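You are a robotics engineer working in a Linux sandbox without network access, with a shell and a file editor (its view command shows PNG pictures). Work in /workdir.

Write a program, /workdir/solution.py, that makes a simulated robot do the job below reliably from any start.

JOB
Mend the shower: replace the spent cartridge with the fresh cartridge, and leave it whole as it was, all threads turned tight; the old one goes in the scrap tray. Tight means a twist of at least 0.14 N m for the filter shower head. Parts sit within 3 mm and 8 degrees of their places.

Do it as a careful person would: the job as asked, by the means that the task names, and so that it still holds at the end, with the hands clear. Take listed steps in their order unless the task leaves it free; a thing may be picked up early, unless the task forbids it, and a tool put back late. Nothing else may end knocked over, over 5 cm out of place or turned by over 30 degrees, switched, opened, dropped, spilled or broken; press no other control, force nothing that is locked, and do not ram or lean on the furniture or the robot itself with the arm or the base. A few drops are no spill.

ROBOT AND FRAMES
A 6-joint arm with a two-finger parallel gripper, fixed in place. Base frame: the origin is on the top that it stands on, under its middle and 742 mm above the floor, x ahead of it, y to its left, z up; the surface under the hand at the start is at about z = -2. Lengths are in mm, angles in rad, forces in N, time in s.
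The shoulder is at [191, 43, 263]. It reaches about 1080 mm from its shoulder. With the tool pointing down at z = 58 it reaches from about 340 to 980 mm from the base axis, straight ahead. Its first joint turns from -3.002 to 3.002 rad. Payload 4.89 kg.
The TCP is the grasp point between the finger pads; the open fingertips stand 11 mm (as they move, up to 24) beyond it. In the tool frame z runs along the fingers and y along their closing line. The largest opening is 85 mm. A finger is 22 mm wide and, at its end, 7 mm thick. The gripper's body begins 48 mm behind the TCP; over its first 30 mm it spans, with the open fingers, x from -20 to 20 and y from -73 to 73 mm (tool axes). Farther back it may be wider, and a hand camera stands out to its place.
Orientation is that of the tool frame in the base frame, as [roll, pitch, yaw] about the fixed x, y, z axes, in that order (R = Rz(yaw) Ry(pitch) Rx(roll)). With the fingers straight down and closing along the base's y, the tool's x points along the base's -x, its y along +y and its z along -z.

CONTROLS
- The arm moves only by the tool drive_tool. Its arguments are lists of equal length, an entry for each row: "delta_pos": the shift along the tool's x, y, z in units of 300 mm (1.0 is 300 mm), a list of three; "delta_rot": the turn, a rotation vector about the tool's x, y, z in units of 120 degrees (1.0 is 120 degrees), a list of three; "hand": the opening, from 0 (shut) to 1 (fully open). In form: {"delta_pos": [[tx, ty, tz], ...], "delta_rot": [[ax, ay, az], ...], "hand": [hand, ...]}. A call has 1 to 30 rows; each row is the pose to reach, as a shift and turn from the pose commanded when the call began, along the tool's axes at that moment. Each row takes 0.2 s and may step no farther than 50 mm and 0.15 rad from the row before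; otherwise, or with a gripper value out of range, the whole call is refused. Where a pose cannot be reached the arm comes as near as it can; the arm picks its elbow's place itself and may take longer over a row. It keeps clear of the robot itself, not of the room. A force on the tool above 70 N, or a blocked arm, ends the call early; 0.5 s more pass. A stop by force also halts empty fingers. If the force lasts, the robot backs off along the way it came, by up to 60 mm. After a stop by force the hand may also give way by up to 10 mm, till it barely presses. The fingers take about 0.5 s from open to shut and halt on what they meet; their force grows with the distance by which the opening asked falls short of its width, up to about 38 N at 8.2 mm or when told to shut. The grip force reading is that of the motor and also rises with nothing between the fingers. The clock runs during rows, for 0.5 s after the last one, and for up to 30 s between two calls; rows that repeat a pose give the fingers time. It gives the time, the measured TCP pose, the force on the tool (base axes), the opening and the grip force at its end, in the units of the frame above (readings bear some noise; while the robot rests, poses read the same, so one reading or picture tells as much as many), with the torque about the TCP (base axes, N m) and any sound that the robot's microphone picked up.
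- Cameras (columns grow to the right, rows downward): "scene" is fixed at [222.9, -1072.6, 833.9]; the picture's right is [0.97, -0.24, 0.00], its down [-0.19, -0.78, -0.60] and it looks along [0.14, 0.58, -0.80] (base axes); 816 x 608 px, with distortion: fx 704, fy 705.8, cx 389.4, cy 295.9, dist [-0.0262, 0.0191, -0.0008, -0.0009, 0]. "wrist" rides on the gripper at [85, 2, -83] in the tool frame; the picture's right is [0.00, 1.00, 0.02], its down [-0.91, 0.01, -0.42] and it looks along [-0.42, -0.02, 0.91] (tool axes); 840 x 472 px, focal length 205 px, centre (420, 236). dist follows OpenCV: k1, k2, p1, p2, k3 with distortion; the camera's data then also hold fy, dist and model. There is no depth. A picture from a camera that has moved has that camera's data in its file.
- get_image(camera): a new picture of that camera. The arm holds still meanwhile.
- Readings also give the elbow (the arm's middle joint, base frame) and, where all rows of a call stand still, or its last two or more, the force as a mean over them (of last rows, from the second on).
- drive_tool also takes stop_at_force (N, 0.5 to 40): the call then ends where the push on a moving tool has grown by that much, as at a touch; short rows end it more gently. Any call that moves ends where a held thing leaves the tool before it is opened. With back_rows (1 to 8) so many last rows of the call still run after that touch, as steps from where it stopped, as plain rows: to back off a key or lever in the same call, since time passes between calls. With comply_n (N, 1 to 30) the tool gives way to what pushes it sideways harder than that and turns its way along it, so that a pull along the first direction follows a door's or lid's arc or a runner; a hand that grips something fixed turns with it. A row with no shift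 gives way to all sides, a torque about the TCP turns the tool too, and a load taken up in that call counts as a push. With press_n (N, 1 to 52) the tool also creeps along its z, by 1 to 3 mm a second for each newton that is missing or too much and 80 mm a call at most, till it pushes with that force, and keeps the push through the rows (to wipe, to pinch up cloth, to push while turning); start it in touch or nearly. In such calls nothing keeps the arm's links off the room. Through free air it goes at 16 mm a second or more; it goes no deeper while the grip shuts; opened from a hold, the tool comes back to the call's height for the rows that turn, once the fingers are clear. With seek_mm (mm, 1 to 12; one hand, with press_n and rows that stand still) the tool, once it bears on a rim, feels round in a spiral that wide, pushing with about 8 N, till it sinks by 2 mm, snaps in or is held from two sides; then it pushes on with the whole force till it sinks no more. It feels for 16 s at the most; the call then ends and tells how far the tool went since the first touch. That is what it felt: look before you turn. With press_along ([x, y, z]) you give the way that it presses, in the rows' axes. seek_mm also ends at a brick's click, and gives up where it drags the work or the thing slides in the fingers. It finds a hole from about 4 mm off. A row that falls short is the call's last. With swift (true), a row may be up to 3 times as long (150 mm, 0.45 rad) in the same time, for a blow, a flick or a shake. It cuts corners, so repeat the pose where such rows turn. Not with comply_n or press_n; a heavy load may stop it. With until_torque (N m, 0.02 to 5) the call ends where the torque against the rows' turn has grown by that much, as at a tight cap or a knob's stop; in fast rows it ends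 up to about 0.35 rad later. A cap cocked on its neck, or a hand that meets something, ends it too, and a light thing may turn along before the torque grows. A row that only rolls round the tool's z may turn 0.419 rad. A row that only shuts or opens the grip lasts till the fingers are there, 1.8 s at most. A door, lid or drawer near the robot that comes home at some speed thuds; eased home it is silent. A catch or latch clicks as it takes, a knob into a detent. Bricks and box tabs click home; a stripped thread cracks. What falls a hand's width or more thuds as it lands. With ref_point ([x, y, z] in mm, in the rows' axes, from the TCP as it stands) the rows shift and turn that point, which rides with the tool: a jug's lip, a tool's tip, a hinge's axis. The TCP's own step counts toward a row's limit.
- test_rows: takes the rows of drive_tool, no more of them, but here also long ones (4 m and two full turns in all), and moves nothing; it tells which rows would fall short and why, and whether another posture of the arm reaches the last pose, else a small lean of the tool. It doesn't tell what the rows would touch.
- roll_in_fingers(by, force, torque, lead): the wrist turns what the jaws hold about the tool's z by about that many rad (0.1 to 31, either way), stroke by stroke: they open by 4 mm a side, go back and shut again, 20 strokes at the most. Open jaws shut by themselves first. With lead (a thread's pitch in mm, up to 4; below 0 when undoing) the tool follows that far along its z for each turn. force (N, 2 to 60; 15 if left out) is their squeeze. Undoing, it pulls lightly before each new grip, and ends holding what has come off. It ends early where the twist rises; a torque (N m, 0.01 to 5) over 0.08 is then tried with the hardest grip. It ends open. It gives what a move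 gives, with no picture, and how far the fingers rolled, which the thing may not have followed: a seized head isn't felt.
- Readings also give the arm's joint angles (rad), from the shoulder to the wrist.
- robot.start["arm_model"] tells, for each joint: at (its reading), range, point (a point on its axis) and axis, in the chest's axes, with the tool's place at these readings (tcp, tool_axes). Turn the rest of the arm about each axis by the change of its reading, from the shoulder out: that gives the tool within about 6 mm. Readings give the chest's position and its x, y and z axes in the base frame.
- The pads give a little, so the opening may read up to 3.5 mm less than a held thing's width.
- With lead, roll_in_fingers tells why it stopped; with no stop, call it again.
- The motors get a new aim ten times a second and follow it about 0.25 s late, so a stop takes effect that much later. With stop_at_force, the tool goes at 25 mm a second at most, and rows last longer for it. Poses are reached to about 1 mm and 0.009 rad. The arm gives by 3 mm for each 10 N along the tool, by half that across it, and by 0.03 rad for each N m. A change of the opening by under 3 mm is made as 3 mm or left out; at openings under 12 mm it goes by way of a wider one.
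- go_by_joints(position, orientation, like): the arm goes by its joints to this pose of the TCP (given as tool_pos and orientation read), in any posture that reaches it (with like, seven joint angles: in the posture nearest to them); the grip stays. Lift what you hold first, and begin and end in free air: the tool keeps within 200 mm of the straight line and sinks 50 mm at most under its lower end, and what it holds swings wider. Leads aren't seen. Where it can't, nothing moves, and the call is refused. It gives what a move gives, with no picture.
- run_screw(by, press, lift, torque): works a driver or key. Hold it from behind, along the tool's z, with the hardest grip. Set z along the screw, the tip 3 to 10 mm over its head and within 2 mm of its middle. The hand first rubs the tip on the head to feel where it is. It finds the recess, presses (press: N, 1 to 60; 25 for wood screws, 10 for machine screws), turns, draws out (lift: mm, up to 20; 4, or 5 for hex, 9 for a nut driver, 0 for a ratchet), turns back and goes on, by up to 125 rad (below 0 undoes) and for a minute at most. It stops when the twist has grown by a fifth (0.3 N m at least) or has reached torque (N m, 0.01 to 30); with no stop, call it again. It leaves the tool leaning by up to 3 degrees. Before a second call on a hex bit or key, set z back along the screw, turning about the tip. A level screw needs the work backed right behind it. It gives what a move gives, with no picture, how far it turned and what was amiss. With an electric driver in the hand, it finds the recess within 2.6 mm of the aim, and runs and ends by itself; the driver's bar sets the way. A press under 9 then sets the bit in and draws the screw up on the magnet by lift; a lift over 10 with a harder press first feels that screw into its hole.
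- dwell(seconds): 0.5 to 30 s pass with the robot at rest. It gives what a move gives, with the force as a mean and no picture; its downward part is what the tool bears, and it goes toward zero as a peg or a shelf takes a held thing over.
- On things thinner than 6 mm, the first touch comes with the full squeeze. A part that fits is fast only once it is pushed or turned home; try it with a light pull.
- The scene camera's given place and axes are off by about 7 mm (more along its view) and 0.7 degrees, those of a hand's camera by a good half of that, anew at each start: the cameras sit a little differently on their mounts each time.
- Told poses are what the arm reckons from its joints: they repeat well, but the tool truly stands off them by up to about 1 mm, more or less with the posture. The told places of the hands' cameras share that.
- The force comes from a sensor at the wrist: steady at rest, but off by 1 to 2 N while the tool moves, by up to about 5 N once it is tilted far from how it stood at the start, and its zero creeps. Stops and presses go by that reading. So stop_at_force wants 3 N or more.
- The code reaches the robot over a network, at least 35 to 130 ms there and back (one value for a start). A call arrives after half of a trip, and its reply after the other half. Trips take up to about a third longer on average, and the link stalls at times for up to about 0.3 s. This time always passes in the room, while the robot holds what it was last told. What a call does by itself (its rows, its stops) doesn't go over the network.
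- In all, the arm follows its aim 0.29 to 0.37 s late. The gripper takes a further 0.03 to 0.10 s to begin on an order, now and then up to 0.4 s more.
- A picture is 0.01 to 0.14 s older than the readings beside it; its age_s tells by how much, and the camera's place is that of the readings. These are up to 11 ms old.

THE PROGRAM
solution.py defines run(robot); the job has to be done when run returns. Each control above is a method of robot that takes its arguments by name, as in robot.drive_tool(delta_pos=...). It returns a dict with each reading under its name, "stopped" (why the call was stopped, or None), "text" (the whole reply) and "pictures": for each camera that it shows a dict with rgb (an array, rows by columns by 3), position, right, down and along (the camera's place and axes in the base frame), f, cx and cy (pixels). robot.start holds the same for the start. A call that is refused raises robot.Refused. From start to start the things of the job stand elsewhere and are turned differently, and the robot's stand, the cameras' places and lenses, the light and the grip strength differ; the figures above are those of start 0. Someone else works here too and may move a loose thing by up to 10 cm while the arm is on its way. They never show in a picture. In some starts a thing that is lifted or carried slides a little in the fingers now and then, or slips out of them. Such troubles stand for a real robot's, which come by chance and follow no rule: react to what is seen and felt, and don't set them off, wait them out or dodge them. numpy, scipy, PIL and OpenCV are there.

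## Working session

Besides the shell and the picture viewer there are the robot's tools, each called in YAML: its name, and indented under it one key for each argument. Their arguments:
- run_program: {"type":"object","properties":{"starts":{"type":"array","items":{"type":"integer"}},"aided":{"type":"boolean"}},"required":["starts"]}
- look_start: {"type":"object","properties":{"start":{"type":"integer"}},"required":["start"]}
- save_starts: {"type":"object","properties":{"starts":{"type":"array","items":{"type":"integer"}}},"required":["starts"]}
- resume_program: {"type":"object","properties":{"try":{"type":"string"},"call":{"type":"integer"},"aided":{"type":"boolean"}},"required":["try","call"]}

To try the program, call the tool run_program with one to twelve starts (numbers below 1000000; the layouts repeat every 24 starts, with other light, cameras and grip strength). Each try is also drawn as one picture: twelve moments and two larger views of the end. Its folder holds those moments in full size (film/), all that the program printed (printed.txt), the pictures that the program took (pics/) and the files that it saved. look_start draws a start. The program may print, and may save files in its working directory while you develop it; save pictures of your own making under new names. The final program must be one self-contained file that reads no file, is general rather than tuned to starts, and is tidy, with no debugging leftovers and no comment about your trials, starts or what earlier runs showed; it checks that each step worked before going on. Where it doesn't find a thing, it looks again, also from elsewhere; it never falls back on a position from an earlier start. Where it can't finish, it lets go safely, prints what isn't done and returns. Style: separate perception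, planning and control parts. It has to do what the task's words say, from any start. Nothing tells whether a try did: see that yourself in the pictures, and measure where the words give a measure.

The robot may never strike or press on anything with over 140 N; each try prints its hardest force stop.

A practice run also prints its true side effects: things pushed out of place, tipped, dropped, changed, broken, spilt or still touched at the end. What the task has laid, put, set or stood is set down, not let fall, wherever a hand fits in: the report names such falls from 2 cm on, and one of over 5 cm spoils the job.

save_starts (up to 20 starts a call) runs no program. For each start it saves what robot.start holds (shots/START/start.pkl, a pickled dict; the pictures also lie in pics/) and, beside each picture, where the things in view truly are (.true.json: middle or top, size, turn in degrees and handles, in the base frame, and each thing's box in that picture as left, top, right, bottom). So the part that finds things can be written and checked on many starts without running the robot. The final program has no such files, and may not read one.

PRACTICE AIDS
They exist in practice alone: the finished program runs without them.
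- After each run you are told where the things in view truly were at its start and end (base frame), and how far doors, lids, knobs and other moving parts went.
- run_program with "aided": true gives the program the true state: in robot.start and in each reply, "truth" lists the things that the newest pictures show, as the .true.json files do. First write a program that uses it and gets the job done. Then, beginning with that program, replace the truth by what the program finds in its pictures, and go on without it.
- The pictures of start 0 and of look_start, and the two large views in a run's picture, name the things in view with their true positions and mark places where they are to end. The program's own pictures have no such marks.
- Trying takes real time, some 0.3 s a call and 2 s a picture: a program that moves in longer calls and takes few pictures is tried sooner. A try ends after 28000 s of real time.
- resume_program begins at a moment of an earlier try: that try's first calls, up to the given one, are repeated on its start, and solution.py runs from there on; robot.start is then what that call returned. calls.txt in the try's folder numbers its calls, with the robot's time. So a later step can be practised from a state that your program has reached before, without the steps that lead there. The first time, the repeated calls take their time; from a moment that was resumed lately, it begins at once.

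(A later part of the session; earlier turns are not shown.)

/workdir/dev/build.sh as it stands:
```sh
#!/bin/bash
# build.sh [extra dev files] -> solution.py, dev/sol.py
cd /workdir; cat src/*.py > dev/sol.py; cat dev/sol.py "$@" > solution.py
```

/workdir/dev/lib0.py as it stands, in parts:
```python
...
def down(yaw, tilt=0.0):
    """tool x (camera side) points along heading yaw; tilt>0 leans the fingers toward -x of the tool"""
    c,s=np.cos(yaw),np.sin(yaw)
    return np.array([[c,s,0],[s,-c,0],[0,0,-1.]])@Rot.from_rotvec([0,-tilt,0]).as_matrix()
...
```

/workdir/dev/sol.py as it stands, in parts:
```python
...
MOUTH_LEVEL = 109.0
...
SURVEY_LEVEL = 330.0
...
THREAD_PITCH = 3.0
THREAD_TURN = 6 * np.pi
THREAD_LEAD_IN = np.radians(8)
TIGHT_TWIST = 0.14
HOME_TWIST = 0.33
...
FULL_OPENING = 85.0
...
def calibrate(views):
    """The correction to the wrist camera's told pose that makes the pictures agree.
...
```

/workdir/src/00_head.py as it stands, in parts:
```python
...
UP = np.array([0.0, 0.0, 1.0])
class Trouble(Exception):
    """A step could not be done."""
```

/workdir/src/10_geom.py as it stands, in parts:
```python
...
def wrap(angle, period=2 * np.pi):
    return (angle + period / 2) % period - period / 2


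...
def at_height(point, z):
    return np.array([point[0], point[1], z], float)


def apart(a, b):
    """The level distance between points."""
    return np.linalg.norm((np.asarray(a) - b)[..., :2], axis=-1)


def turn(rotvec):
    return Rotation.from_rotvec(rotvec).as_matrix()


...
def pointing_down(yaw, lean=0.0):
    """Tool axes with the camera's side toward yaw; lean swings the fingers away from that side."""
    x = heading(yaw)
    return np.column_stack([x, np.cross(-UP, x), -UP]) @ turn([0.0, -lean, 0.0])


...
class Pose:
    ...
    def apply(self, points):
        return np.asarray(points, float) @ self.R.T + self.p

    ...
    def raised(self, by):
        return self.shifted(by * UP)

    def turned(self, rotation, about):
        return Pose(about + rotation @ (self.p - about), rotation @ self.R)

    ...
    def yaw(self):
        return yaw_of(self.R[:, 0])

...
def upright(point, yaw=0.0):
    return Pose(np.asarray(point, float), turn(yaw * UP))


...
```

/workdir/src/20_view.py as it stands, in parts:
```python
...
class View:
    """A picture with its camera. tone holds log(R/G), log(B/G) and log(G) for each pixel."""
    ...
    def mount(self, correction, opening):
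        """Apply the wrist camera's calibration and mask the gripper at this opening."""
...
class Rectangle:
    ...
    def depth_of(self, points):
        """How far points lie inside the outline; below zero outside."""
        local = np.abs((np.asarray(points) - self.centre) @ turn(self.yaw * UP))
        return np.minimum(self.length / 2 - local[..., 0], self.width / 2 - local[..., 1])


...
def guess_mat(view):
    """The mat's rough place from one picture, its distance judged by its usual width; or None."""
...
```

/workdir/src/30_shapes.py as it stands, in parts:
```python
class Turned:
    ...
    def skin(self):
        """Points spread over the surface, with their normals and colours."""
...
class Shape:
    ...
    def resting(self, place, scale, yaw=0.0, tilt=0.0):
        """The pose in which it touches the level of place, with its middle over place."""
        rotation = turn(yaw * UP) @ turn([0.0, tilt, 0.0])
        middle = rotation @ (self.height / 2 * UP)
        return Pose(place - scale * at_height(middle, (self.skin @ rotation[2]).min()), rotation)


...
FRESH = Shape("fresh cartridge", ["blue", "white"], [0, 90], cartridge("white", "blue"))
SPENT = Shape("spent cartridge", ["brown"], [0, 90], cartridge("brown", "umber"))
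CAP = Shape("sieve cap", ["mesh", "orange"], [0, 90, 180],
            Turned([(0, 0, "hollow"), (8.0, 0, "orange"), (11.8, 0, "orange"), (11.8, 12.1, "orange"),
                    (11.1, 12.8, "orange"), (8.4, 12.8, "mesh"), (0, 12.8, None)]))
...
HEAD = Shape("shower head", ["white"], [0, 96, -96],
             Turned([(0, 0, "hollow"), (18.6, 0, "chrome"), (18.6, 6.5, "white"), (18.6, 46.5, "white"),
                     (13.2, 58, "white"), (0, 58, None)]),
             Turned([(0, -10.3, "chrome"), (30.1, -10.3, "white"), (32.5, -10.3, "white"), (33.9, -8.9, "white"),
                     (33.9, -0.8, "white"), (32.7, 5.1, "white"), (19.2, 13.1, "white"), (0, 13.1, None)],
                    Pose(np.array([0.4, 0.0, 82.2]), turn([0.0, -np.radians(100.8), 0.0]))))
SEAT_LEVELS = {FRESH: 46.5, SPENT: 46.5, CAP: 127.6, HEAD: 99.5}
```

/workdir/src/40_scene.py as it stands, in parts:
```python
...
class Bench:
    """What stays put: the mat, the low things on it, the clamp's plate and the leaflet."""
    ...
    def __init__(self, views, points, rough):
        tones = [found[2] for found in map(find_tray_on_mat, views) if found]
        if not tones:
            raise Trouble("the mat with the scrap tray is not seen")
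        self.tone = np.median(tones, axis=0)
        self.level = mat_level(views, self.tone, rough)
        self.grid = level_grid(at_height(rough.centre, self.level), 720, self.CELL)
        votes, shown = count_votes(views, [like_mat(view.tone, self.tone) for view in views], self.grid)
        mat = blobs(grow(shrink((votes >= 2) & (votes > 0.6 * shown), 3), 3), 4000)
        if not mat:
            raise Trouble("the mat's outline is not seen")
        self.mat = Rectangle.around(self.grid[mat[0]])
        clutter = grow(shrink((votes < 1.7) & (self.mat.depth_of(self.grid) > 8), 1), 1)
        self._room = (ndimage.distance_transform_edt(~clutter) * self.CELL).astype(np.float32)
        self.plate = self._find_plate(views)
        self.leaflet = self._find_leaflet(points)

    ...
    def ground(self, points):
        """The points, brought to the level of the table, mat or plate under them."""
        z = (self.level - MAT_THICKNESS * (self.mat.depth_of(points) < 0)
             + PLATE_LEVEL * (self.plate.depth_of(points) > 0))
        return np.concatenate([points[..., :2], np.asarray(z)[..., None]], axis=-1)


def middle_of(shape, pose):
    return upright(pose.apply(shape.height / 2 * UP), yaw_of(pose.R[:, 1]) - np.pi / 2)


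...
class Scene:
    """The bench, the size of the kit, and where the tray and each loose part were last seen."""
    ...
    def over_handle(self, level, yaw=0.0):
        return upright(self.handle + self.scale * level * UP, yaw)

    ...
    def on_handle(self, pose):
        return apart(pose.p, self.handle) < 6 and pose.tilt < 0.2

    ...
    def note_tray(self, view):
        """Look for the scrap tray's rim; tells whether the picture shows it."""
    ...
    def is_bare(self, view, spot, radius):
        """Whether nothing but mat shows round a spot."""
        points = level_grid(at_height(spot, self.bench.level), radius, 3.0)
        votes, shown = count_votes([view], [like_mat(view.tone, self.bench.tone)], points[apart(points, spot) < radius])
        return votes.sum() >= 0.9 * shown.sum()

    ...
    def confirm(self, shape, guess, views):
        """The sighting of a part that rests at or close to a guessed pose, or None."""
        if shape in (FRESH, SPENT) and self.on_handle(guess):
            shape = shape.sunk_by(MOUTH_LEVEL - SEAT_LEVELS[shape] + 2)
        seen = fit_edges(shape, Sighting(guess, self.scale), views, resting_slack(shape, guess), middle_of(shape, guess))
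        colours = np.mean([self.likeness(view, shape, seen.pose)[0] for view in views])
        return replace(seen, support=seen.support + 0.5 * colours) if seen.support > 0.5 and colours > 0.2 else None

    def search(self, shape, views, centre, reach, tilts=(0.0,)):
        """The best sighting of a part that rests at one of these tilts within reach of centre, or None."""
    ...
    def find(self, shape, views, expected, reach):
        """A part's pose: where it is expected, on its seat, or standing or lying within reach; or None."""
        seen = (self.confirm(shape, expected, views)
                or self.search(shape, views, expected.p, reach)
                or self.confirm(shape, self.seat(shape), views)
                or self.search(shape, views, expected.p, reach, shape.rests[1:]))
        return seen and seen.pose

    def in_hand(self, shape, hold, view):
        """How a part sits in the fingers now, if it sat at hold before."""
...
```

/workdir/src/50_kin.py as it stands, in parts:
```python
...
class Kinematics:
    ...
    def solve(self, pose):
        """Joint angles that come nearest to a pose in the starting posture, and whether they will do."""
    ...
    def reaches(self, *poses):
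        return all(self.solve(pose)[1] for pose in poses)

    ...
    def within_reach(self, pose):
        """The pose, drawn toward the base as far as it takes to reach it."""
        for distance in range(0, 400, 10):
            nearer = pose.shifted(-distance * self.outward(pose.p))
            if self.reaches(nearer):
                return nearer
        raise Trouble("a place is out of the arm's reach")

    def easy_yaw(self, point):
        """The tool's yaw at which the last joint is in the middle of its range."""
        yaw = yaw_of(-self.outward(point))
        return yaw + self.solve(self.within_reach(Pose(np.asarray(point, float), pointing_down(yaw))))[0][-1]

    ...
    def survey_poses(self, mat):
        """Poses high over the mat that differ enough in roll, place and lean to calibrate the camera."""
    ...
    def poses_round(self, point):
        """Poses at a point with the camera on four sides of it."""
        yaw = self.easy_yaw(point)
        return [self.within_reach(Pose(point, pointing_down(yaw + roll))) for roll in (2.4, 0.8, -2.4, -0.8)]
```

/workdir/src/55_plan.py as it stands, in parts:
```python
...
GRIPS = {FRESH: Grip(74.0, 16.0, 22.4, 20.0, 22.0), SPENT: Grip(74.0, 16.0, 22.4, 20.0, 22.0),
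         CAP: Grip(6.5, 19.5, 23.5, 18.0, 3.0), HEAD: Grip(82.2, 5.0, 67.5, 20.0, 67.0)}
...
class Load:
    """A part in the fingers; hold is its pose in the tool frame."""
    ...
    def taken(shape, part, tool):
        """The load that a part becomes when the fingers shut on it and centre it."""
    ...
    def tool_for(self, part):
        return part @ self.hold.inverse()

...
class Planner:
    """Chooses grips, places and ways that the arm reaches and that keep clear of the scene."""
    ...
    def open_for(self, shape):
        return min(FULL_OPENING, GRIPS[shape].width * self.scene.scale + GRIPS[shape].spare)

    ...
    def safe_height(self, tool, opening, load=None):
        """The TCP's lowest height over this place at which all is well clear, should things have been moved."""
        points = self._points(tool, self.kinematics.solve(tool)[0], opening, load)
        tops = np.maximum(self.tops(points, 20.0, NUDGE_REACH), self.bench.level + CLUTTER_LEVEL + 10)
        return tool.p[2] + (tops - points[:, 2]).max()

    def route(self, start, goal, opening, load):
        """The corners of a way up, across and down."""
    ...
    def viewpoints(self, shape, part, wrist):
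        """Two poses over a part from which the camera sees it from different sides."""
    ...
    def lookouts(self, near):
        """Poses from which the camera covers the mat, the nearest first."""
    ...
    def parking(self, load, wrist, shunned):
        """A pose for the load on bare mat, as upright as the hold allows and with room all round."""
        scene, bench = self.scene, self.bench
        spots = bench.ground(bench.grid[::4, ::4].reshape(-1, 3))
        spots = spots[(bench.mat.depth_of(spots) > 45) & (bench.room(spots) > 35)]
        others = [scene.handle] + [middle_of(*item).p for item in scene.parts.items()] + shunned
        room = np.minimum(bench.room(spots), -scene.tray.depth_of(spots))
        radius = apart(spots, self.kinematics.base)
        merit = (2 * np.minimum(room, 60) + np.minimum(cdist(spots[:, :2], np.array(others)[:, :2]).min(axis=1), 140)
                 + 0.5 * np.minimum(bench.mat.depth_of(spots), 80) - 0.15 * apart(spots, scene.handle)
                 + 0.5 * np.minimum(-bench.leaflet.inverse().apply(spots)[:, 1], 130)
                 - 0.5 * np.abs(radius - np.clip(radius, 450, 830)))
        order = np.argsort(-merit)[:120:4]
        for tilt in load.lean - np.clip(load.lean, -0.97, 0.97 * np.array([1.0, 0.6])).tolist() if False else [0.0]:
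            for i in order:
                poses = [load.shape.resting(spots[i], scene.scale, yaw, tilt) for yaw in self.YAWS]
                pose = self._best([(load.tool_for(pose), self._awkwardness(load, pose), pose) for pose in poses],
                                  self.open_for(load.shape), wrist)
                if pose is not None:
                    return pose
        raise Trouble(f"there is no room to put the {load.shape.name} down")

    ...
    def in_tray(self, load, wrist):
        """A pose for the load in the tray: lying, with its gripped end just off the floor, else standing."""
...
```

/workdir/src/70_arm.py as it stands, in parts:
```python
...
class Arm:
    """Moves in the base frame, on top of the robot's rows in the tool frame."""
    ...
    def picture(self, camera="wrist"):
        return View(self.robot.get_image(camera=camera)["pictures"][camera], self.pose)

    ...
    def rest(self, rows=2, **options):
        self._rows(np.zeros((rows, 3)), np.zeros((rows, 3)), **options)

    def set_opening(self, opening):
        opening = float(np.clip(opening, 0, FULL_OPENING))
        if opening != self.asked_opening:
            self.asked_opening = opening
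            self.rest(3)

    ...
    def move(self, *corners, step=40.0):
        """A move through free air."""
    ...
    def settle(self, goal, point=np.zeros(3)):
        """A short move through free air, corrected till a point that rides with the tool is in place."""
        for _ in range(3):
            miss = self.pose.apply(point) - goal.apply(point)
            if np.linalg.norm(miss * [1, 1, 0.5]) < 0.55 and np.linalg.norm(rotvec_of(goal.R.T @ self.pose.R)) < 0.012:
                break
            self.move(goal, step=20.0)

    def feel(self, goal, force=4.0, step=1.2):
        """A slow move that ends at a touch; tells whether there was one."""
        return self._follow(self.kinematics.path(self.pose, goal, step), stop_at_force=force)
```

```bash
cd /workdir && cat > dev/ed.py <<'E'
def sub(f,a,b,n=1):
    f='/workdir/'+f; s=open(f).read(); assert a in s,(f,a); open(f,'w').write(s.replace(a,b,n))
E
PYTHONPATH=dev python - <<'E'
from ed import sub
sub('src/55_plan.py','for tilt in load.lean - np.clip(load.lean, -0.97, 0.97 * np.array([1.0, 0.6])).tolist() if False else [0.0]:','for tilt in (0.0, 0.45, np.pi / 2) if load.shape is CAP else (0.0,):')
E
cat > src/75_hands.py <<'E'
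class Handler:
    """Looks for parts, picks them up, carries them and sets them down."""

    def __init__(self, arm):
        self.arm = arm
        self.load = None
        self.correction = self.scene = self.planner = None

    def look(self):
        return self.arm.picture().mount(self.correction, self.arm.opening)

    def _pictures_from(self, poses):
        views = []
        for pose in poses:
            self.arm.move(pose)
            views.append(self.arm.picture())
        return views

    def _find_mat(self):
        arm, kinematics = self.arm, self.arm.kinematics
        start = arm.pose
        mat = guess_mat(arm.picture("scene"))
        for swing in (0.0, -0.4, 0.4, -0.8, 0.8):
            pose = start.turned(turn(swing * UP), kinematics.base).raised(60)
            if mat is None and kinematics.reaches(pose):
                mat = guess_mat(self._pictures_from([pose])[0])
        if mat is None:
            raise Trouble("the mat with the shower is not seen")
        over = at_height(mat.centre, max(start.p[2], mat.centre[2] + SURVEY_LEVEL))
        for roll in (0.0, 1.2, -1.2):
            pose = kinematics.within_reach(Pose(over, pointing_down(kinematics.easy_yaw(over) + roll)))
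            closer = guess_mat(self._pictures_from([pose])[0])
            if closer is not None:
                return closer
        return mat

    def survey(self):
        """Calibrate the wrist camera and map the bench."""
        kinematics = self.arm.kinematics
        rough = self._find_mat()
        views = self._pictures_from(kinematics.survey_poses(rough))
        self.correction, points = calibrate(views)
        bench = Bench([view.mount(self.correction, FULL_OPENING) for view in views], points, rough)
        views += self._pictures_from(kinematics.poses_round(at_height(bench.plate.centre, bench.level + 262)))
        self.correction, points = calibrate(views)
        bench = Bench([view.mount(self.correction, FULL_OPENING) for view in views], points, bench.mat)
        self.scene = Scene(bench, views[-4:])
        self.planner = Planner(kinematics, self.scene)
        if not any(map(self.scene.note_tray, views)):
            raise Trouble("the scrap tray is not seen")
        sightings = (self.scene.search(FRESH, [view], bench.mat.centre, bench.mat.length / 2) for view in views[::-1])
        fresh = next(filter(None, sightings), None)
        self.scene.parts[FRESH] = fresh.pose if fresh else self._hunt(FRESH, bench.mat.centre)

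    def travel(self, goal):
        self.arm.move(*self.planner.route(self.arm.pose, goal, self.arm.opening, self.load))

    def _hunt(self, shape, near):
        for pose in self.planner.lookouts(near):
            self.travel(pose)
            part = self.scene.find(shape, [self.look()], upright(self.scene.bench.ground(pose.p)), 250)
            if part is not None:
                return part
        raise Trouble(f"the {shape.name} is not seen anywhere")

    def locate(self, shape):
        """Measure a part from close by and from two sides; if it is gone, look for it from elsewhere."""
        scene = self.scene
        self.arm.set_opening(FULL_OPENING)
        for _ in range(5):
            expected, views = scene.parts[shape], []
            for pose in self.planner.viewpoints(shape, expected, self.arm.wrist):
                self.travel(pose)
                views.append(self.look())
            part = scene.find(shape, views, expected, 1.3 * NUDGE_REACH)
            scene.parts[shape] = part or self._hunt(shape, expected.p)
            if part is not None and apart(part.p, expected.p) < 30:
                return part
        raise Trouble(f"the {shape.name} is not seen clearly")

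    def pick(self, shape, misfit):
        """Grip a part that has just been located."""
        arm, scene, grip = self.arm, self.scene, GRIPS[shape]
        part = scene.parts[shape]
        tool = self.planner.grip(shape, part, arm.wrist, misfit)
        hover = tool.raised(scene.skin(shape, part)[:, 2].max() + 34 - tool.p[2])
        self.travel(hover.raised(15))
        arm.set_opening(self.planner.open_for(shape))
        arm.move(hover)
        seen = scene.confirm(shape, part, [self.look()])
        if seen is None or apart(seen.pose.p, part.p) > 3:
            raise Trouble(f"the {shape.name} is no longer where it was")
        if arm.feel(tool, force=8.0, step=5.0):
            raise Trouble(f"the fingers met something on their way round the {shape.name}")
        arm.settle(tool)
        self.clasp(shape)
        self.load = Load.taken(shape, scene.parts.pop(shape), arm.pose)

    def clasp(self, shape):
        width = GRIPS[shape].width * self.scene.scale
        self.arm.set_opening(width - GRIPS[shape].squeeze)
        if abs(self.arm.opening - width) > 2.0:
            self.arm.rest()
        if abs(self.arm.opening - width) > 2.0:
            raise Trouble(f"the fingers did not shut on the {shape.name}")

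    def lift(self, by):
        if self.arm.feel(self.arm.pose.raised(by), force=25.0, step=5.0):
            raise Trouble(f"the {self.load.shape.name} did not come along ({self.arm.stopped})")

    def carry_over(self, target, gap):
        """Bring the load over a pose, allowing for how it sits in the fingers; returns the view there."""
        self.travel(self.load.tool_for(target.raised(gap + 12)))
        view = self.look()
        self.load = replace(self.load, hold=self.scene.in_hand(self.load.shape, self.load.hold, view))
        return view

    def lower(self, target, gap, beyond=6.0, step=1.2):
        """From gap over a pose, lower the load by feel; returns how far over it the load came to bear, or None."""
        self.arm.settle(self.load.tool_for(target.raised(gap)), self.load.hold.p)
        if self.arm.feel(self.arm.pose.raised(-gap - beyond), step=step):
            return self.height_over(target)
        return None

    def height_over(self, target):
        return (self.arm.pose @ self.load.hold).p[2] - target.p[2]

    def release(self, resting):
        """Let the load go, to come to rest at this pose, and draw the fingers off it."""
        shape, self.load = self.load.shape, None
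        self.scene.parts[shape] = resting
        self.arm.set_opening(self.planner.open_for(shape))
        self.arm.move(self.arm.pose.raised(self.scene.skin(shape, resting)[:, 2].max() + 50 - self.arm.pose.p[2]), step=15.0)

    def set_down(self, target):
        if self.lower(target, 8.0, beyond=10.0) is None:
            raise Trouble(f"the {self.load.shape.name} found nothing to stand on")
        shape, middle = self.load.shape, middle_of(self.load.shape, target)
        tilt = min(shape.rests, key=lambda rest: abs(rest - target.tilt))
        self.release(shape.resting(at_height(middle.p, self.scene.skin(shape, target)[:, 2].min()),
                                   self.scene.scale, middle.yaw, tilt))

    def park(self):
        """Set the load down on a spot of the mat that is seen to be bare."""
        shunned = []
        for _ in range(4):
            target = self.planner.parking(self.load, self.arm.wrist, shunned)
            if self.scene.is_bare(self.carry_over(target, 100.0), target.p, 35.0):
                return self.set_down(target)
            shunned.append(target.p)
        raise Trouble(f"no bare spot is seen for the {self.load.shape.name}")

    def recover(self):
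        """After a mishap: note whether the load is still held, and rise into free air."""
        arm = self.arm
        arm.rest()
        if self.load and arm.opening < GRIPS[self.load.shape].width * self.scene.scale - 2.0:
            self.scene.parts[self.load.shape] = upright(self.scene.bench.ground((arm.pose @ self.load.hold).p))
            self.load = None
        if self.load is None:
            arm.set_opening(max(arm.opening + 10, 45.0))
        rise = self.planner.safe_height(arm.pose, arm.opening, self.load) - arm.pose.p[2]
        if rise > 0:
            arm.feel(arm.pose.raised(rise), force=15.0, step=5.0)


E
cat > src/90_job.py <<'E'
# ======================================================================================
# The job
# ======================================================================================

class Repair:
    """The steps of the repair. Each is repeated till a look or a feel shows that it is done."""

    def __init__(self, arm):
        self.arm = arm
        self.hands = Handler(arm)
        self.scene = None
        self.home_yaw = None

    def survey(self):
        self.hands.survey()
        self.scene = self.hands.scene
        return True

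    def _grip_mounted_head(self, head, way):
        """Grip the head on the handle from the side that leaves the wrist most room to turn that way."""
        arm, kinematics = self.arm, self.arm.kinematics
        place = at_height(self.scene.handle, head.p[2] + GRIPS[HEAD].level * self.scene.scale + GRIPS[HEAD].depth)
        sides = [Pose(place, pointing_down(head.yaw + flip)) for flip in (0, np.pi)]
        tool = min(filter(kinematics.reaches, sides), key=lambda side: way * kinematics.solve(side)[0][-1], default=None)
        if tool is None:
            raise Trouble("the head is out of the arm's reach")
        self.hands.load, self.scene.parts[HEAD] = None, head
        arm.set_opening(FULL_OPENING)
        if np.linalg.norm(arm.pose.p - place) < 8:
            arm.roll(kinematics.solve(tool)[0][-1] - kinematics.solve(arm.pose)[0][-1])
        else:
            self.hands.travel(tool.raised(62))
            if arm.feel(tool, force=8.0, step=5.0):
                raise Trouble("the fingers met something on their way round the head")
        arm.settle(tool)
        self.hands.clasp(HEAD)
        return Load.taken(HEAD, head, arm.pose)

    def _room_to_turn(self, way):
        return self.arm.kinematics.limits[-1, 1] - 0.03 - way * self.arm.wrist

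    def unscrew_head(self):
        """Undo the head in strokes that end between the yaws at which it is square to the clamp.

        It comes off a whole number of turns from home, so the last such yaw passed is its home yaw.
        """
        arm, scene = self.arm, self.scene
        square = scene.bench.plate.yaw + np.pi / 2
        head = scene.parts[HEAD]
        for _ in range(12):
            load = self._grip_mounted_head(head, -1)
            angle = self._room_to_turn(-1)
            past_square = (head.yaw + angle - square - 0.55) % np.pi + 0.55
            angle -= max(0.0, past_square - 2.6)
            arm.roll(-angle, -angle * THREAD_PITCH / (2 * np.pi), step=0.25)
            head = arm.pose @ load.hold
            self.home_yaw = head.yaw - (head.yaw - square) % np.pi
            if not arm.feel(arm.pose.raised(7), force=6.0):
                del scene.parts[HEAD]
                scene.parts.update({CAP: scene.seat(CAP), SPENT: scene.seat(SPENT)})
                self.hands.load = load
                return True
        raise Trouble("the head does not come off")

    def _put_aside(self, shape):
        hands = self.hands
        if hands.load is None:
            if not self.scene.on_handle(hands.locate(shape)):
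                return True
            hands.pick(shape, lambda load: 100 * abs(load.lean))
        if self.scene.on_handle(self.arm.pose @ hands.load.hold):
            hands.lift(max(5.0, -hands.height_over(self.scene.over_handle(148.0))))
        hands.park()
        return False

    def put_head_aside(self):
        return self._put_aside(HEAD)

    def put_cap_aside(self):
        return self._put_aside(CAP)

    def scrap_spent_cartridge(self):
        hands, scene = self.hands, self.scene
        if hands.load is None:
            part = hands.locate(SPENT)
            if scene.tray.depth_of(scene.skin(SPENT, part)).min() > 0:
                return True
            hands.pick(SPENT, lambda load: 100 * abs(load.lean - np.radians(37)))
            if scene.on_handle(part):
                hands.lift(-hands.height_over(scene.over_handle(MOUTH_LEVEL + 8)))
        for _ in range(4):
            tray = scene.tray
            target = hands.planner.in_tray(hands.load, self.arm.wrist)
            scene.note_tray(hands.carry_over(target, 90.0))
            if apart(tray.centre, scene.tray.centre) < 6 and abs(wrap(tray.yaw - scene.tray.yaw, np.pi / 2)) < 0.1:
                hands.set_down(target)
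                return False
        raise Trouble("the scrap tray is not seen clearly")

    def _fetch(self, shape, suits=lambda load: True):
        """Take a located part upright from straight above; if it can't be had so, stand it where it can."""
        hands = self.hands
        if hands.load is None:
            hands.pick(shape, lambda load: 200 * abs(load.lean) + 60 * (not suits(load)))
            hands.lift(10.0)
        if abs(hands.load.lean) < 0.15 and suits(hands.load):
            return True
        hands.park()
        return False

    def _is_seated(self, shape):
        if self.hands.load is not None:
            return False
        part = self.hands.locate(shape)
        return self.scene.on_handle(part) and abs(part.p[2] - self.scene.seat(shape).p[2]) < 4

    def _facing_handle(self, level):
        """The pose for a round load over the handle at which the wrist stands in the middle of its range."""
        target = self.scene.over_handle(level)
        return upright(target.p, self.arm.kinematics.easy_yaw(target.p + 80 * UP) + np.pi)

    def insert_fresh_cartridge(self):
        arm, hands, scene = self.arm, self.hands, self.scene
        if self._is_seated(FRESH):
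            return True
        if self._fetch(FRESH):
            mouth, seat = self._facing_handle(MOUTH_LEVEL), self._facing_handle(SEAT_LEVELS[FRESH])
            hands.carry_over(mouth, 6.0)
            if hands.lower(mouth, 6.0, beyond=10.0) is not None:
                arm.rest(press_n=5, seek_mm=4)
            if not arm.feel(arm.pose.raised(7 - hands.height_over(seat)), force=10.0, step=4.0):
                arm.feel(arm.pose.raised(-12))
            if abs(hands.height_over(seat)) > 8:
                raise Trouble("the fresh cartridge did not go into the handle")
            hands.release(scene.seat(FRESH))
        return False

    def refit_cap(self):
        hands = self.hands
        if self._is_seated(CAP):
            return True
        if self._fetch(CAP):
            seat = self._facing_handle(SEAT_LEVELS[CAP])
            hands.carry_over(seat, 11.0)
            height = hands.lower(seat, 11.0)
            if height is not None and height > 3:
                self.arm.rest(press_n=4, seek_mm=3)
            if hands.height_over(seat) > 3:
                raise Trouble("the sieve cap did not go onto the cartridge")
            hands.release(self.scene.seat(CAP))
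        return False

    def screw_head_on(self):
        arm, hands, scene = self.arm, self.hands, self.scene
        start = scene.over_handle(SEAT_LEVELS[HEAD] + 8.5, self.home_yaw + THREAD_LEAD_IN)

        def leaves_room(load):
            joints, reached = arm.kinematics.solve(load.tool_for(start))
            return reached and joints[-1] < 1.5

        if hands.load is None and scene.on_handle(hands.locate(HEAD)):
            return self._drive_home(self._grip_mounted_head(scene.parts[HEAD], 1), 0.0)
        if not self._fetch(HEAD, leaves_room):
            return False
        hands.carry_over(start, 38.0)
        height = hands.lower(start, 38.0, step=1.6)
        if height is not None and height > 4:
            arm.rest(press_n=5, seek_mm=4)
        if height is None or hands.height_over(start) > 4:
            raise Trouble("the head did not come to sit on its thread")
        load, hands.load = hands.load, None
        return self._drive_home(load, THREAD_TURN - 0.7)

    def _drive_home(self, load, free_turn):
        """Turn the head on: briskly for free_turn, then slowly, and in small steps once it binds."""
        arm, scene = self.arm, self.scene
        binding = 0
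        for _ in range(150):
            head = scene.parts[HEAD] = arm.pose @ load.hold
            room = self._room_to_turn(1)
            if room < 0.1:
                load = self._grip_mounted_head(upright(head.p, head.yaw), 1)
            elif binding:
                arm.roll(0.018)
                binding -= 1
                if arm.twist > HOME_TWIST:
                    arm.rest()
                    if arm.twist > 1.5 * TIGHT_TWIST:
                        break
            else:
                angle, step = (min(room, free_turn), 0.2) if free_turn > 0.1 else (room, 0.06)
                before = arm.wrist
                arm.roll(min(angle, 28 * step), step=step, press_n=5, until_torque=0.12)
                free_turn -= arm.wrist - before
                binding = 40 * bool(arm.stopped)
        else:
            raise Trouble("the head does not come tight")
        arm.set_opening(FULL_OPENING)
        arm.move(arm.pose.raised(70), step=15.0)
        if not self._is_seated(HEAD):
            raise Trouble("the head came tight short of its seat")
        return True

    def _carry_out(self, step):
        mishaps = 0
        for _ in range(14):
            try:
                if step():
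                    return
            except Trouble as trouble:
                mishaps += 1
                if mishaps > 5:
                    raise
                print(f"Trying again: {trouble}.")
                if self.scene is not None:
                    self.hands.recover()
        raise Trouble("it did not work out")

    def _withdraw(self):
        """Put down whatever is held, and rise clear of the bench."""
        if self.scene is None:
            return
        try:
            self.hands.recover()
            if self.hands.load is not None:
                self.hands.park()
            self.arm.move(self.arm.pose.raised(self.scene.bench.level + SURVEY_LEVEL + 30 - self.arm.pose.p[2]))
        except Trouble as trouble:
            print(f"The hand could not withdraw: {trouble}.")

    def run(self):
        steps = [self.survey, self.unscrew_head, self.put_head_aside, self.put_cap_aside, self.scrap_spent_cartridge,
                 self.insert_fresh_cartridge, self.refit_cap, self.screw_head_on]
        for done, step in enumerate(steps):
            try:
                self._carry_out(step)
            except Trouble as trouble:
                undone = ", ".join(step.__name__.replace("_", " ") for step in steps[done:])
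                print(f"Stopped because {trouble}. Not done: {undone}.")
                break
        else:
            print("The shower is mended.")
        self._withdraw()


def run(robot):
    Repair(Arm(robot)).run()
E
cat > dev/rec.py <<'E'


# ---- dev tracing ----
import pickle as _pk, inspect as _insp, time as _time, traceback as _tb
np.set_printoptions(precision=1, suppress=True, linewidth=200)
_REC=[]; _T={}; _ST={'t':0,'arm':None,'n':0}
_NAMES={'shower head':'head','sieve cap':'cap','spent cartridge':'spent','fresh cartridge':'fresh'}
def _tr(shape):
    for k,t in _T.items():
        if _NAMES[shape.name] in k and 'goal' not in k: return t
def _err(shape,pose,s):
    t=_tr(shape)
    if not t or pose is None: return ''
    c=pose.apply(s*(shape.height/2 if shape is not HEAD else 58.2)*UP)
    return f"err {c-t['centre']} tilt {np.degrees(pose.tilt):.0f}/{t['tilt']}"+(f" dyaw {np.degrees(wrap(pose.yaw+np.pi/2-np.radians(t['yaw']))):.1f}" if shape is HEAD else '')
def _log(*a): print(f"[{_ST['n']} {_ST['t']:.0f}s]",*a)
_note0=Arm._note
def _note(self,r):
    _note0(self,r); _ST['t']=r.get('time_s',0); _ST['arm']=self; self.reply=r; _ST['n']+=1
    _T.update({t['name']:t for t in r.get('truth') or []})
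    if r['stopped'] and 'amount asked' not in r['stopped']: _log('STOP',r['stopped'],r['tool_pos'],r['wrist_force'],r['opening'])
    ex={k:v for k,v in r.items() if k not in ('stopped','text','time_s','tool_pos','orientation','wrist_force','wrist_torque','opening','gripper_force','joint angles','elbow','chest position','chest axes','pictures','arm_model','truth') and 'mean' not in k}
    if ex: _log('   extra',ex)
Arm._note=_note
def _picture(self,camera='wrist',tag=None):
    reply = self.robot.get_image(camera=camera); _ST['n']+=1
    tag=tag or '/'.join(f.function for f in _insp.stack(0)[1:5][::-1] if f.function[0]!='<' and f.function!='w')
    _T.update({t['name']:t for t in reply.get('truth') or []})
    pic=dict(reply['pictures'][camera]); pic['rgb']=None
    _REC.append(dict(pic=pic,p=self.pose.p,R=self.pose.R,cam=camera,tag=tag,opening=self.opening,truth=reply.get('truth'),t=_ST['t'],n=_ST['n']-1))
    return View(reply["pictures"][camera], self.pose)
Arm.picture=_picture
def _wrap(cls,name,after):
    f=getattr(cls,name)
    def w(self,*a,**k):
        r=f(self,*a,**k)
        try: after(self,r,*a,**k)
        except Exception: _tb.print_exc(file=__import__('sys').stdout)
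        return r
    w.__name__=name; setattr(cls,name,w)
def _sv(h,r):
    s=h.scene; k=_T.get('clamped shower handle'); _ST['h']=h
    _log('survey scale %.3f'%s.scale,'handle',s.handle,'corr',h.correction.p,*(['err',s.handle-at_height(k['centre'],k['foot_top_z'][0]),k['size'],'plate yaw',k['yaw'],round(np.degrees(wrap(s.bench.plate.yaw-np.radians(k['yaw']),np.pi)),1),'head',_err(HEAD,s.parts[HEAD],s.scale)] if k else []))
    _ST['state']=dict(corr=(h.correction.p,h.correction.R))
_wrap(Handler,'survey',_sv)
_wrap(Scene,'find',lambda s,r,shape,views,e,reach:_log('  find',shape.name,len(views),None if r is None else f"{r.p} moved {r.p-e.p} tilt {np.degrees(r.tilt):.0f} sup {getattr(s.confirm(shape,r,views),'support',0):.2f}",_err(shape,r or e,s.scale)))
_wrap(Handler,'pick',lambda h,r,shape,m:_log(' picked',shape.name,'op %.1f/%.1f'%(h.arm.opening,GRIPS[shape].width*h.scene.scale),h.arm.reply['gripper_force'],'lean %.0f'%np.degrees(h.load.lean),h.load.hold.p,_err(shape,h.arm.pose@h.load.hold,h.scene.scale)))
_wrap(Scene,'in_hand',lambda s,r,shape,hold,v:r is not hold and _log('  SLID',shape.name,r.p-hold.p,_err(shape,v.tool@r,s.scale),'before',_err(shape,v.tool@hold,s.scale)))
_wrap(Handler,'lower',lambda h,r,target,*a,**k:_log('  lower',h.load.shape.name,r and round(r,1),(h.arm.pose@h.load.hold).p-target.p,h.arm.reply['wrist_force'],_err(h.load.shape,h.arm.pose@h.load.hold,h.scene.scale)))
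_wrap(Scene,'is_bare',lambda s,r,*a:r or _log('  NOT BARE'))
_wrap(Scene,'note_tray',lambda s,r,*a:'h' in _ST and _log('  tray',r,s.tray.centre,_T.get('scrap tray',{}).get('top') or _T.get('scrap tray',{}).get('centre')))
_TW=[]
_wrap(Arm,'roll',lambda a,r,angle,*x,**k:a.asked_opening<60 and _TW.append(f"{angle:.1f}:{a.twist}{'!' if a.stopped else ''}" if abs(angle)>0.05 else str(a.twist)))
def _step(n):
    def after(j,r):
        if r: _log('DONE',n,*_TW,*(['home yaw %.0f'%np.degrees(wrap(j.home_yaw+np.pi/2))] if n=='unscrew_head' else [])); _TW.clear()
    _wrap(Repair,n,after)
for _n in 'unscrew_head put_head_aside put_cap_aside scrap_spent_cartridge insert_fresh_cartridge refit_cap screw_head_on'.split(): _step(_n)
_run=run
def run(robot):
    t0=_time.time(); c0=_time.process_time()
    try: _run(robot)
    finally:
        _pk.dump(_REC,open('rec.pkl','wb')); _pk.dump(_ST.get('state'),open('state.pkl','wb')); _log('real %.0f cpu %.0f'%(_time.time()-t0,_time.process_time()-c0),*_TW)
E
dev/build.sh dev/rec.py && python -c "import solution" && df -h /workdir | tail -1
```

```text
/dev/vda        252G  2.0G   80G   3% /
```

run_program:
  starts: [0]
  aided: true

```text
start 0: the program ran to its end; ended at 491 s after 260 calls; force stops 0; side effects: none; picture: runs/014_start0/film.png
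truly, at the start (base frame, mm): clamped shower handle middle [453.0, -541.0, 60.0], turned -90.0 degrees; fresh cartridge middle [377.0, -238.0, 49.0], turned 118.0 degrees; filter shower head middle [453.0, -541.0, 165.0], turned 108.0 degrees; scrap tray top [406.0, -730.0, 10.0], turned -121.0 degrees; shower kit board middle [383.0, -488.0, 16.0], turned -81.0 degrees; shower filter leaflet middle [665.0, -455.0, 131.0], turned -79.0 degrees
truly, at the end (base frame, mm): clamped shower handle middle [454.0, -541.0, 60.0], turned -90.0 degrees; filter shower head middle [454.0, -541.0, 164.0], turned -91.0 degrees; spent cartridge middle [408.0, -723.0, 21.0], turned -44.0 degrees; scrap tray top [406.0, -728.0, 10.0], turned -120.0 degrees; shower filter leaflet middle [665.0, -455.0, 131.0], turned -79.0 degrees; shower kit board middle [383.0, -488.0, 16.0], turned -81.0 degrees; scrap tray middle [406.0, -728.0, 21.0], turned -120.0 degrees
nts allow a turn about the tool's z of": [3.142, -2.793]}
[236 461s]    extra {"joints allow a turn about the tool's z of": [1.745, -4.189]}
[237 464s]    extra {"joints allow a turn about the tool's z of": [1.222, -4.712], 'stopped in row 11': 'the torque grew by the amount asked; the commanded pose is now the measured one'}
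[238 465s]    extra {"joints allow a turn about the tool's z of": [1.222, -4.712]}
[239 466s]    extra {"joints allow a turn about the tool's z of": [1.222, -4.712]}
[240 466s]    extra {"joints allow a turn about the tool's z of": [1.222, -4.712]}
[241 467s]    extra {"joints allow a turn about the tool's z of": [1.222, -4.887]}
[242 468s]    extra {"joints allow a turn about the tool's z of": [1.222, -4.887]}
[243 469s]    extra {"joints allow a turn about the tool's z of": [1.047, -4.887]}
[244 470s]    extra {"joints allow a turn about the tool's z of": [1.047, -4.887]}
[245 471s]    extra {"joints allow a turn about the tool's z of": [1.047, -4.887]}
[246 472s]    extra {"joints allow a turn about the tool's z of": [1.047, -4.887]}
[247 473s]    extra {"joints allow a turn about the tool's z of": [1.047, -4.887]}
[248 474s]    extra {"joints allow a turn about the tool's z of": [1.047, -4.887]}
[249 474s]    extra {"joints allow a turn about the tool's z of": [1.047, -4.887]}
[250 475s]    extra {"joints allow a turn about the tool's z of": [1.047, -4.887]}
[251 476s]    extra {"joints allow a turn about the tool's z of": [1.047, -5.061]}
[252 477s]    extra {"joints allow a turn about the tool's z of": [1.047, -5.061]}
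[253 478s]    extra {"joints allow a turn about the tool's z of": [1.047, -5.061]}
[254 480s]    extra {"joints allow a turn about the tool's z of": [1.047, -5.061]}
[255 482s]    extra {"joints allow a turn about the tool's z of": [1.047, -5.061]}
[256 484s]    extra {"joints allow a turn about the tool's z of": [0.698, -5.236]}
[258 488s]    extra {"joints allow a turn about the tool's z of": [2.094, -3.84]}
[259 488s]   find shower head 2 [ 455.2 -540.5  105.1] moved [0.  0.1 0.4] tilt 0 sup 1.30 err [ 0.9  0.9 -0.7] tilt 0/0 dyaw -0.1
[259 488s] DONE screw_head_on 4.2:0.04 3.1:0.03 3.1:0.03 3.1:0.02 3.1:0.04 1.4:0.04 1.7:-0.17! 0.18 0.17 0.19 0.21 0.2 0.22 0.22 0.25 0.25 0.23 0.25 0.23 0.24 0.23 0.48
The shower is mended.
[260 490s]    extra {"joints allow a turn about the tool's z of": [2.094, -3.84]}
[261 491s]    extra {"joints allow a turn about the tool's z of": [2.094, -3.84]}
[261 491s] real 453 cpu 29
```

```bash
cd /workdir
sed -i "s/and 'mean' not in k}/and 'mean' not in k and 'joints allow' not in k and 'stopped in' not in k}/" dev/rec.py; grep -v "extra {\"joints allow a turn about the tool's z of\": \[[-0-9., ]*\]\(, 'stopped in[^}]*\)\?}" runs/014_start0/printed.txt | cut -c1-260; cat runs/014_start0/calls.txt | cut -c1-100 | head -8; ls runs/014_start0/pics | head -5;  ls runs/014_start0/pics | wc -l
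```

```text
[30 55s] survey scale 1.001 handle [ 454.1 -540.6    6.3] corr [ 0.4  4.1 -2.4] err [1.1 0.4 0.3] [142.0, 104.0, 109.0] plate yaw -90.0 0.0 head err [ 1.1  0.4 -0.1] tilt 0/0 dyaw 0.5
[38 85s] STOP stopped in row 5: the force on the tool changed by as much as was asked; the commanded pose now lies on the row's line, as far along as the tool got [454.3, -540.9, 196.2] [1.3, 0.2, -0.4] 67.5
[44 97s] STOP stopped in row 5: the force on the tool changed by as much as was asked; the commanded pose now lies on the row's line, as far along as the tool got [454.0, -539.9, 198.3] [0.1, 3.8, -0.3] 67.5
[52 111s] STOP stopped in row 5: the force on the tool changed by as much as was asked; the commanded pose now lies on the row's line, as far along as the tool got [454.0, -539.8, 199.9] [0.3, 0.8, -0.9] 67.5
[60 125s] STOP stopped in row 5: the force on the tool changed by as much as was asked; the commanded pose now lies on the row's line, as far along as the tool got [454.2, -540.3, 200.9] [0.3, 1.2, -0.8] 67.5
[68 140s] DONE unscrew_head -4.6:-0.04 -3.1:-0.03 -3.1:-0.04 -3.1:-0.06 -3.2:-0.01 home yaw -90
[71 145s]   SLID shower head [-1.5 -0.3  0.6] err [ 1.6  1.3 -1.5] tilt 1/1 dyaw 0.2 before err [ 0.9  0.6 -0.9] tilt 0/1 dyaw 0.2
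[73 151s] STOP stopped in row 12: the force on the tool changed by as much as was asked; the commanded pose now lies on the row's line, as far along as the tool got [320.4, -485.5, 92.8] [0.1, -0.1, 0.6] 67.5
[73 151s]   lower shower head -1.7 [ 0.2 -0.  -1.7] [0.1, -0.1, 0.6] err [ 1.7  0.5 -1.1] tilt 0/0 dyaw 0.7
[79 161s]   find shower head 2 [ 320.5 -486.1    5.9] moved [-0.1 -0.5 -0.4] tilt 0 sup 1.23 err [ 1.5 -0.1  0.2] tilt 0/0 dyaw 0.7
[79 161s] DONE put_head_aside
[83 168s]   find sieve cap 2 [ 454.4 -540.6  133.7] moved [ 0.2  0.  -0.3] tilt 0 sup 1.40 err [1.4 0.4 0.1] tilt 0/0
[89 178s]  picked sieve cap op 23.5/23.5 18.4 lean 0 [-0.2  0.  26.4] err [0.9 0.4 0.1] tilt 0/0
[92 184s]   SLID sieve cap [-0.4  0.  -0.1] err [1.2 0.3 0.7] tilt 1/0 before err [0.7 0.4 0.6] tilt 0/0
[94 190s] STOP stopped in row 11: the force on the tool changed by as much as was asked; the commanded pose now lies on the row's line, as far along as the tool got [319.7, -629.8, 32.2] [0.3, 0.5, 0.5] 23.5
[94 190s]   lower sieve cap -0.4 [ 0.2 -0.5 -0.4] [0.3, 0.5, 0.5] err [ 1.8 -0.1  0.3] tilt 0/0
[101 201s]   find sieve cap 2 [ 320.7 -630.1    6.4] moved [ 0.1 -0.5  0.1] tilt 0 sup 1.27 err [ 1.7 -0.1  0.8] tilt 0/0
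[101 201s] DONE put_cap_aside
[105 208s]   find spent cartridge 2 [ 454.4 -540.7   53.3] moved [ 0.3 -0.   0.4] tilt 0 sup 1.39 err [ 1.4  0.3 -0.2] tilt 0/0
[113 221s]  picked spent cartridge op 22.4/22.4 38.0 lean 37 [47.8 -0.  78.5] err [ 1.4  0.5 -0.2] tilt 0/0
[116 229s]   SLID spent cartridge [-1.1 -0.5  1.1] err [ 0.7  0.3 -0.7] tilt 80/82 before err [ 0.6  0.8 -0.6] tilt 82/82
[116 229s]   tray False [ 408.9 -725.2   36.3] [406.0, -730.0, 21.0]
[120 238s] STOP stopped in row 16: the force on the tool changed by as much as was asked; the commanded pose now lies on the row's line, as far along as the tool got [443.0, -691.6, 34.9] [-1.6, 0.2, -0.1] 22.4
[120 238s]   lower spent cartridge -7.8 [ 1.   0.6 -7.8] [-1.6, 0.2, -0.1] err [ 1.   0.3 -2.1] tilt 82/88
[127 251s]   find spent cartridge 2 [ 379.  -753.4   22.4] moved [0.9 2.6 0.4] tilt 91 sup 1.13 err [1.1 1.  0.9] tilt 91/90
[127 251s] DONE scrap_spent_cartridge
[132 261s]   find fresh cartridge 2 [ 377.6 -237.4    6. ] moved [-0.3  0.2 -0.1] tilt 0 sup 1.27 err [0.6 0.6 0.5] tilt 0/0
[138 270s]  picked fresh cartridge op 22.4/22.4 37.1 lean 0 [ 0.3 -0.  90.5] err [0.6 0.5 0.5] tilt 0/0
[143 282s]   lower fresh cartridge None [ 0.1  0.3 -9.6] [-0.2, 0.1, 0.3] err [1.1 0.7 0.3] tilt 0/1
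[145 287s] STOP stopped in row 9: the force on the tool changed by as much as was asked; the commanded pose now lies on the row's line, as far along as the tool got [454.1, -540.7, 143.8] [0.0, 0.6, 0.4] 22.4
[152 298s]   find fresh cartridge 2 [ 454.7 -540.3   53.3] moved [0.6 0.3 0.4] tilt 0 sup 1.27 err [ 0.7  0.7 -0.2] tilt 0/0
[152 298s] DONE insert_fresh_cartridge
[156 306s]   find sieve cap 2 [ 320.6 -629.8    6.4] moved [-0.1  0.3 -0.1] tilt 0 sup 1.31 err [1.6 0.2 0.8] tilt 0/0
Trying again: the sieve cap is no longer where it was.
[168 328s]   find sieve cap 2 [ 282.9 -574.2    6.4] moved [-37.7  55.7  -0. ] tilt 0 sup 1.33 err [0.9 0.8 0.8] tilt 0/0
[172 336s]   find sieve cap 2 [ 282.8 -574.3    6.6] moved [-0.1 -0.1  0.2] tilt 0 sup 1.33 err [0.8 0.7 1. ] tilt 0/0
[178 346s]  picked sieve cap op 23.5/23.5 17.5 lean -0 [ 0.2  0.  25.6] err [0.8 0.5 1. ] tilt 0/0
[184 357s] STOP stopped in row 13: the force on the tool changed by as much as was asked; the commanded pose now lies on the row's line, as far along as the tool got [454.4, -541.7, 160.1] [0.0, 0.3, 0.8] 23.5
[184 357s]   lower sieve cap 0.5 [ 0.1 -0.6  0.5] [0.0, 0.3, 0.8] err [1.2 0.7 0.9] tilt 0/0
[191 368s]   find sieve cap 2 [ 454.6 -541.   133.7] moved [ 0.5 -0.4 -0.3] tilt 0 sup 1.35 err [ 1.6 -0.   0.1] tilt 0/0
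[191 368s] DONE refit_cap
[195 376s]   find shower head 2 [ 320.5 -486.2    5.8] moved [-0.  -0.1 -0.2] tilt 0 sup 1.27 err [ 1.5 -0.2  0. ] tilt 0/0 dyaw 0.3
[200 384s]  picked shower head op 67.5/67.5 37.5 lean -0 [-0.4  0.  88.4] err [0.6 0.7 0. ] tilt 0/0 dyaw 0.3
[208 400s] STOP stopped in row 6: the force on the tool changed by as much as was asked; the commanded pose now lies on the row's line, as far along as the tool got [454.2, -540.4, 202.3] [0.0, 0.5, 0.7] 67.5
[208 400s]   lower shower head -0.5 [ 0.7  0.2 -0.5] [0.0, 0.5, 0.7] err [1.6 0.6 0.1] tilt 0/0 dyaw -0.2
[259 488s]   find shower head 2 [ 455.2 -540.5  105.1] moved [0.  0.1 0.4] tilt 0 sup 1.30 err [ 0.9  0.9 -0.7] tilt 0/0 dyaw -0.1
[259 488s] DONE screw_head_on 4.2:0.04 3.1:0.03 3.1:0.03 3.1:0.02 3.1:0.04 1.4:0.04 1.7:-0.17! 0.18 0.17 0.19 0.21 0.2 0.22 0.22 0.25 0.25 0.23 0.25 0.23 0.24 0.23 0.48
The shower is mended.
[261 491s] real 453 cpu 29
1 0.1 s get_image
2 3.3 s drive_tool
3 3.4 s get_image
4 8.2 s drive_tool
5 8.3 s get_image
6 11.8 s drive_tool
7 11.9 s get_image
8 16.9 s drive_tool
000_scene.json
000_scene.png
000_wrist.json
000_wrist.png
001_scene.json
108
```

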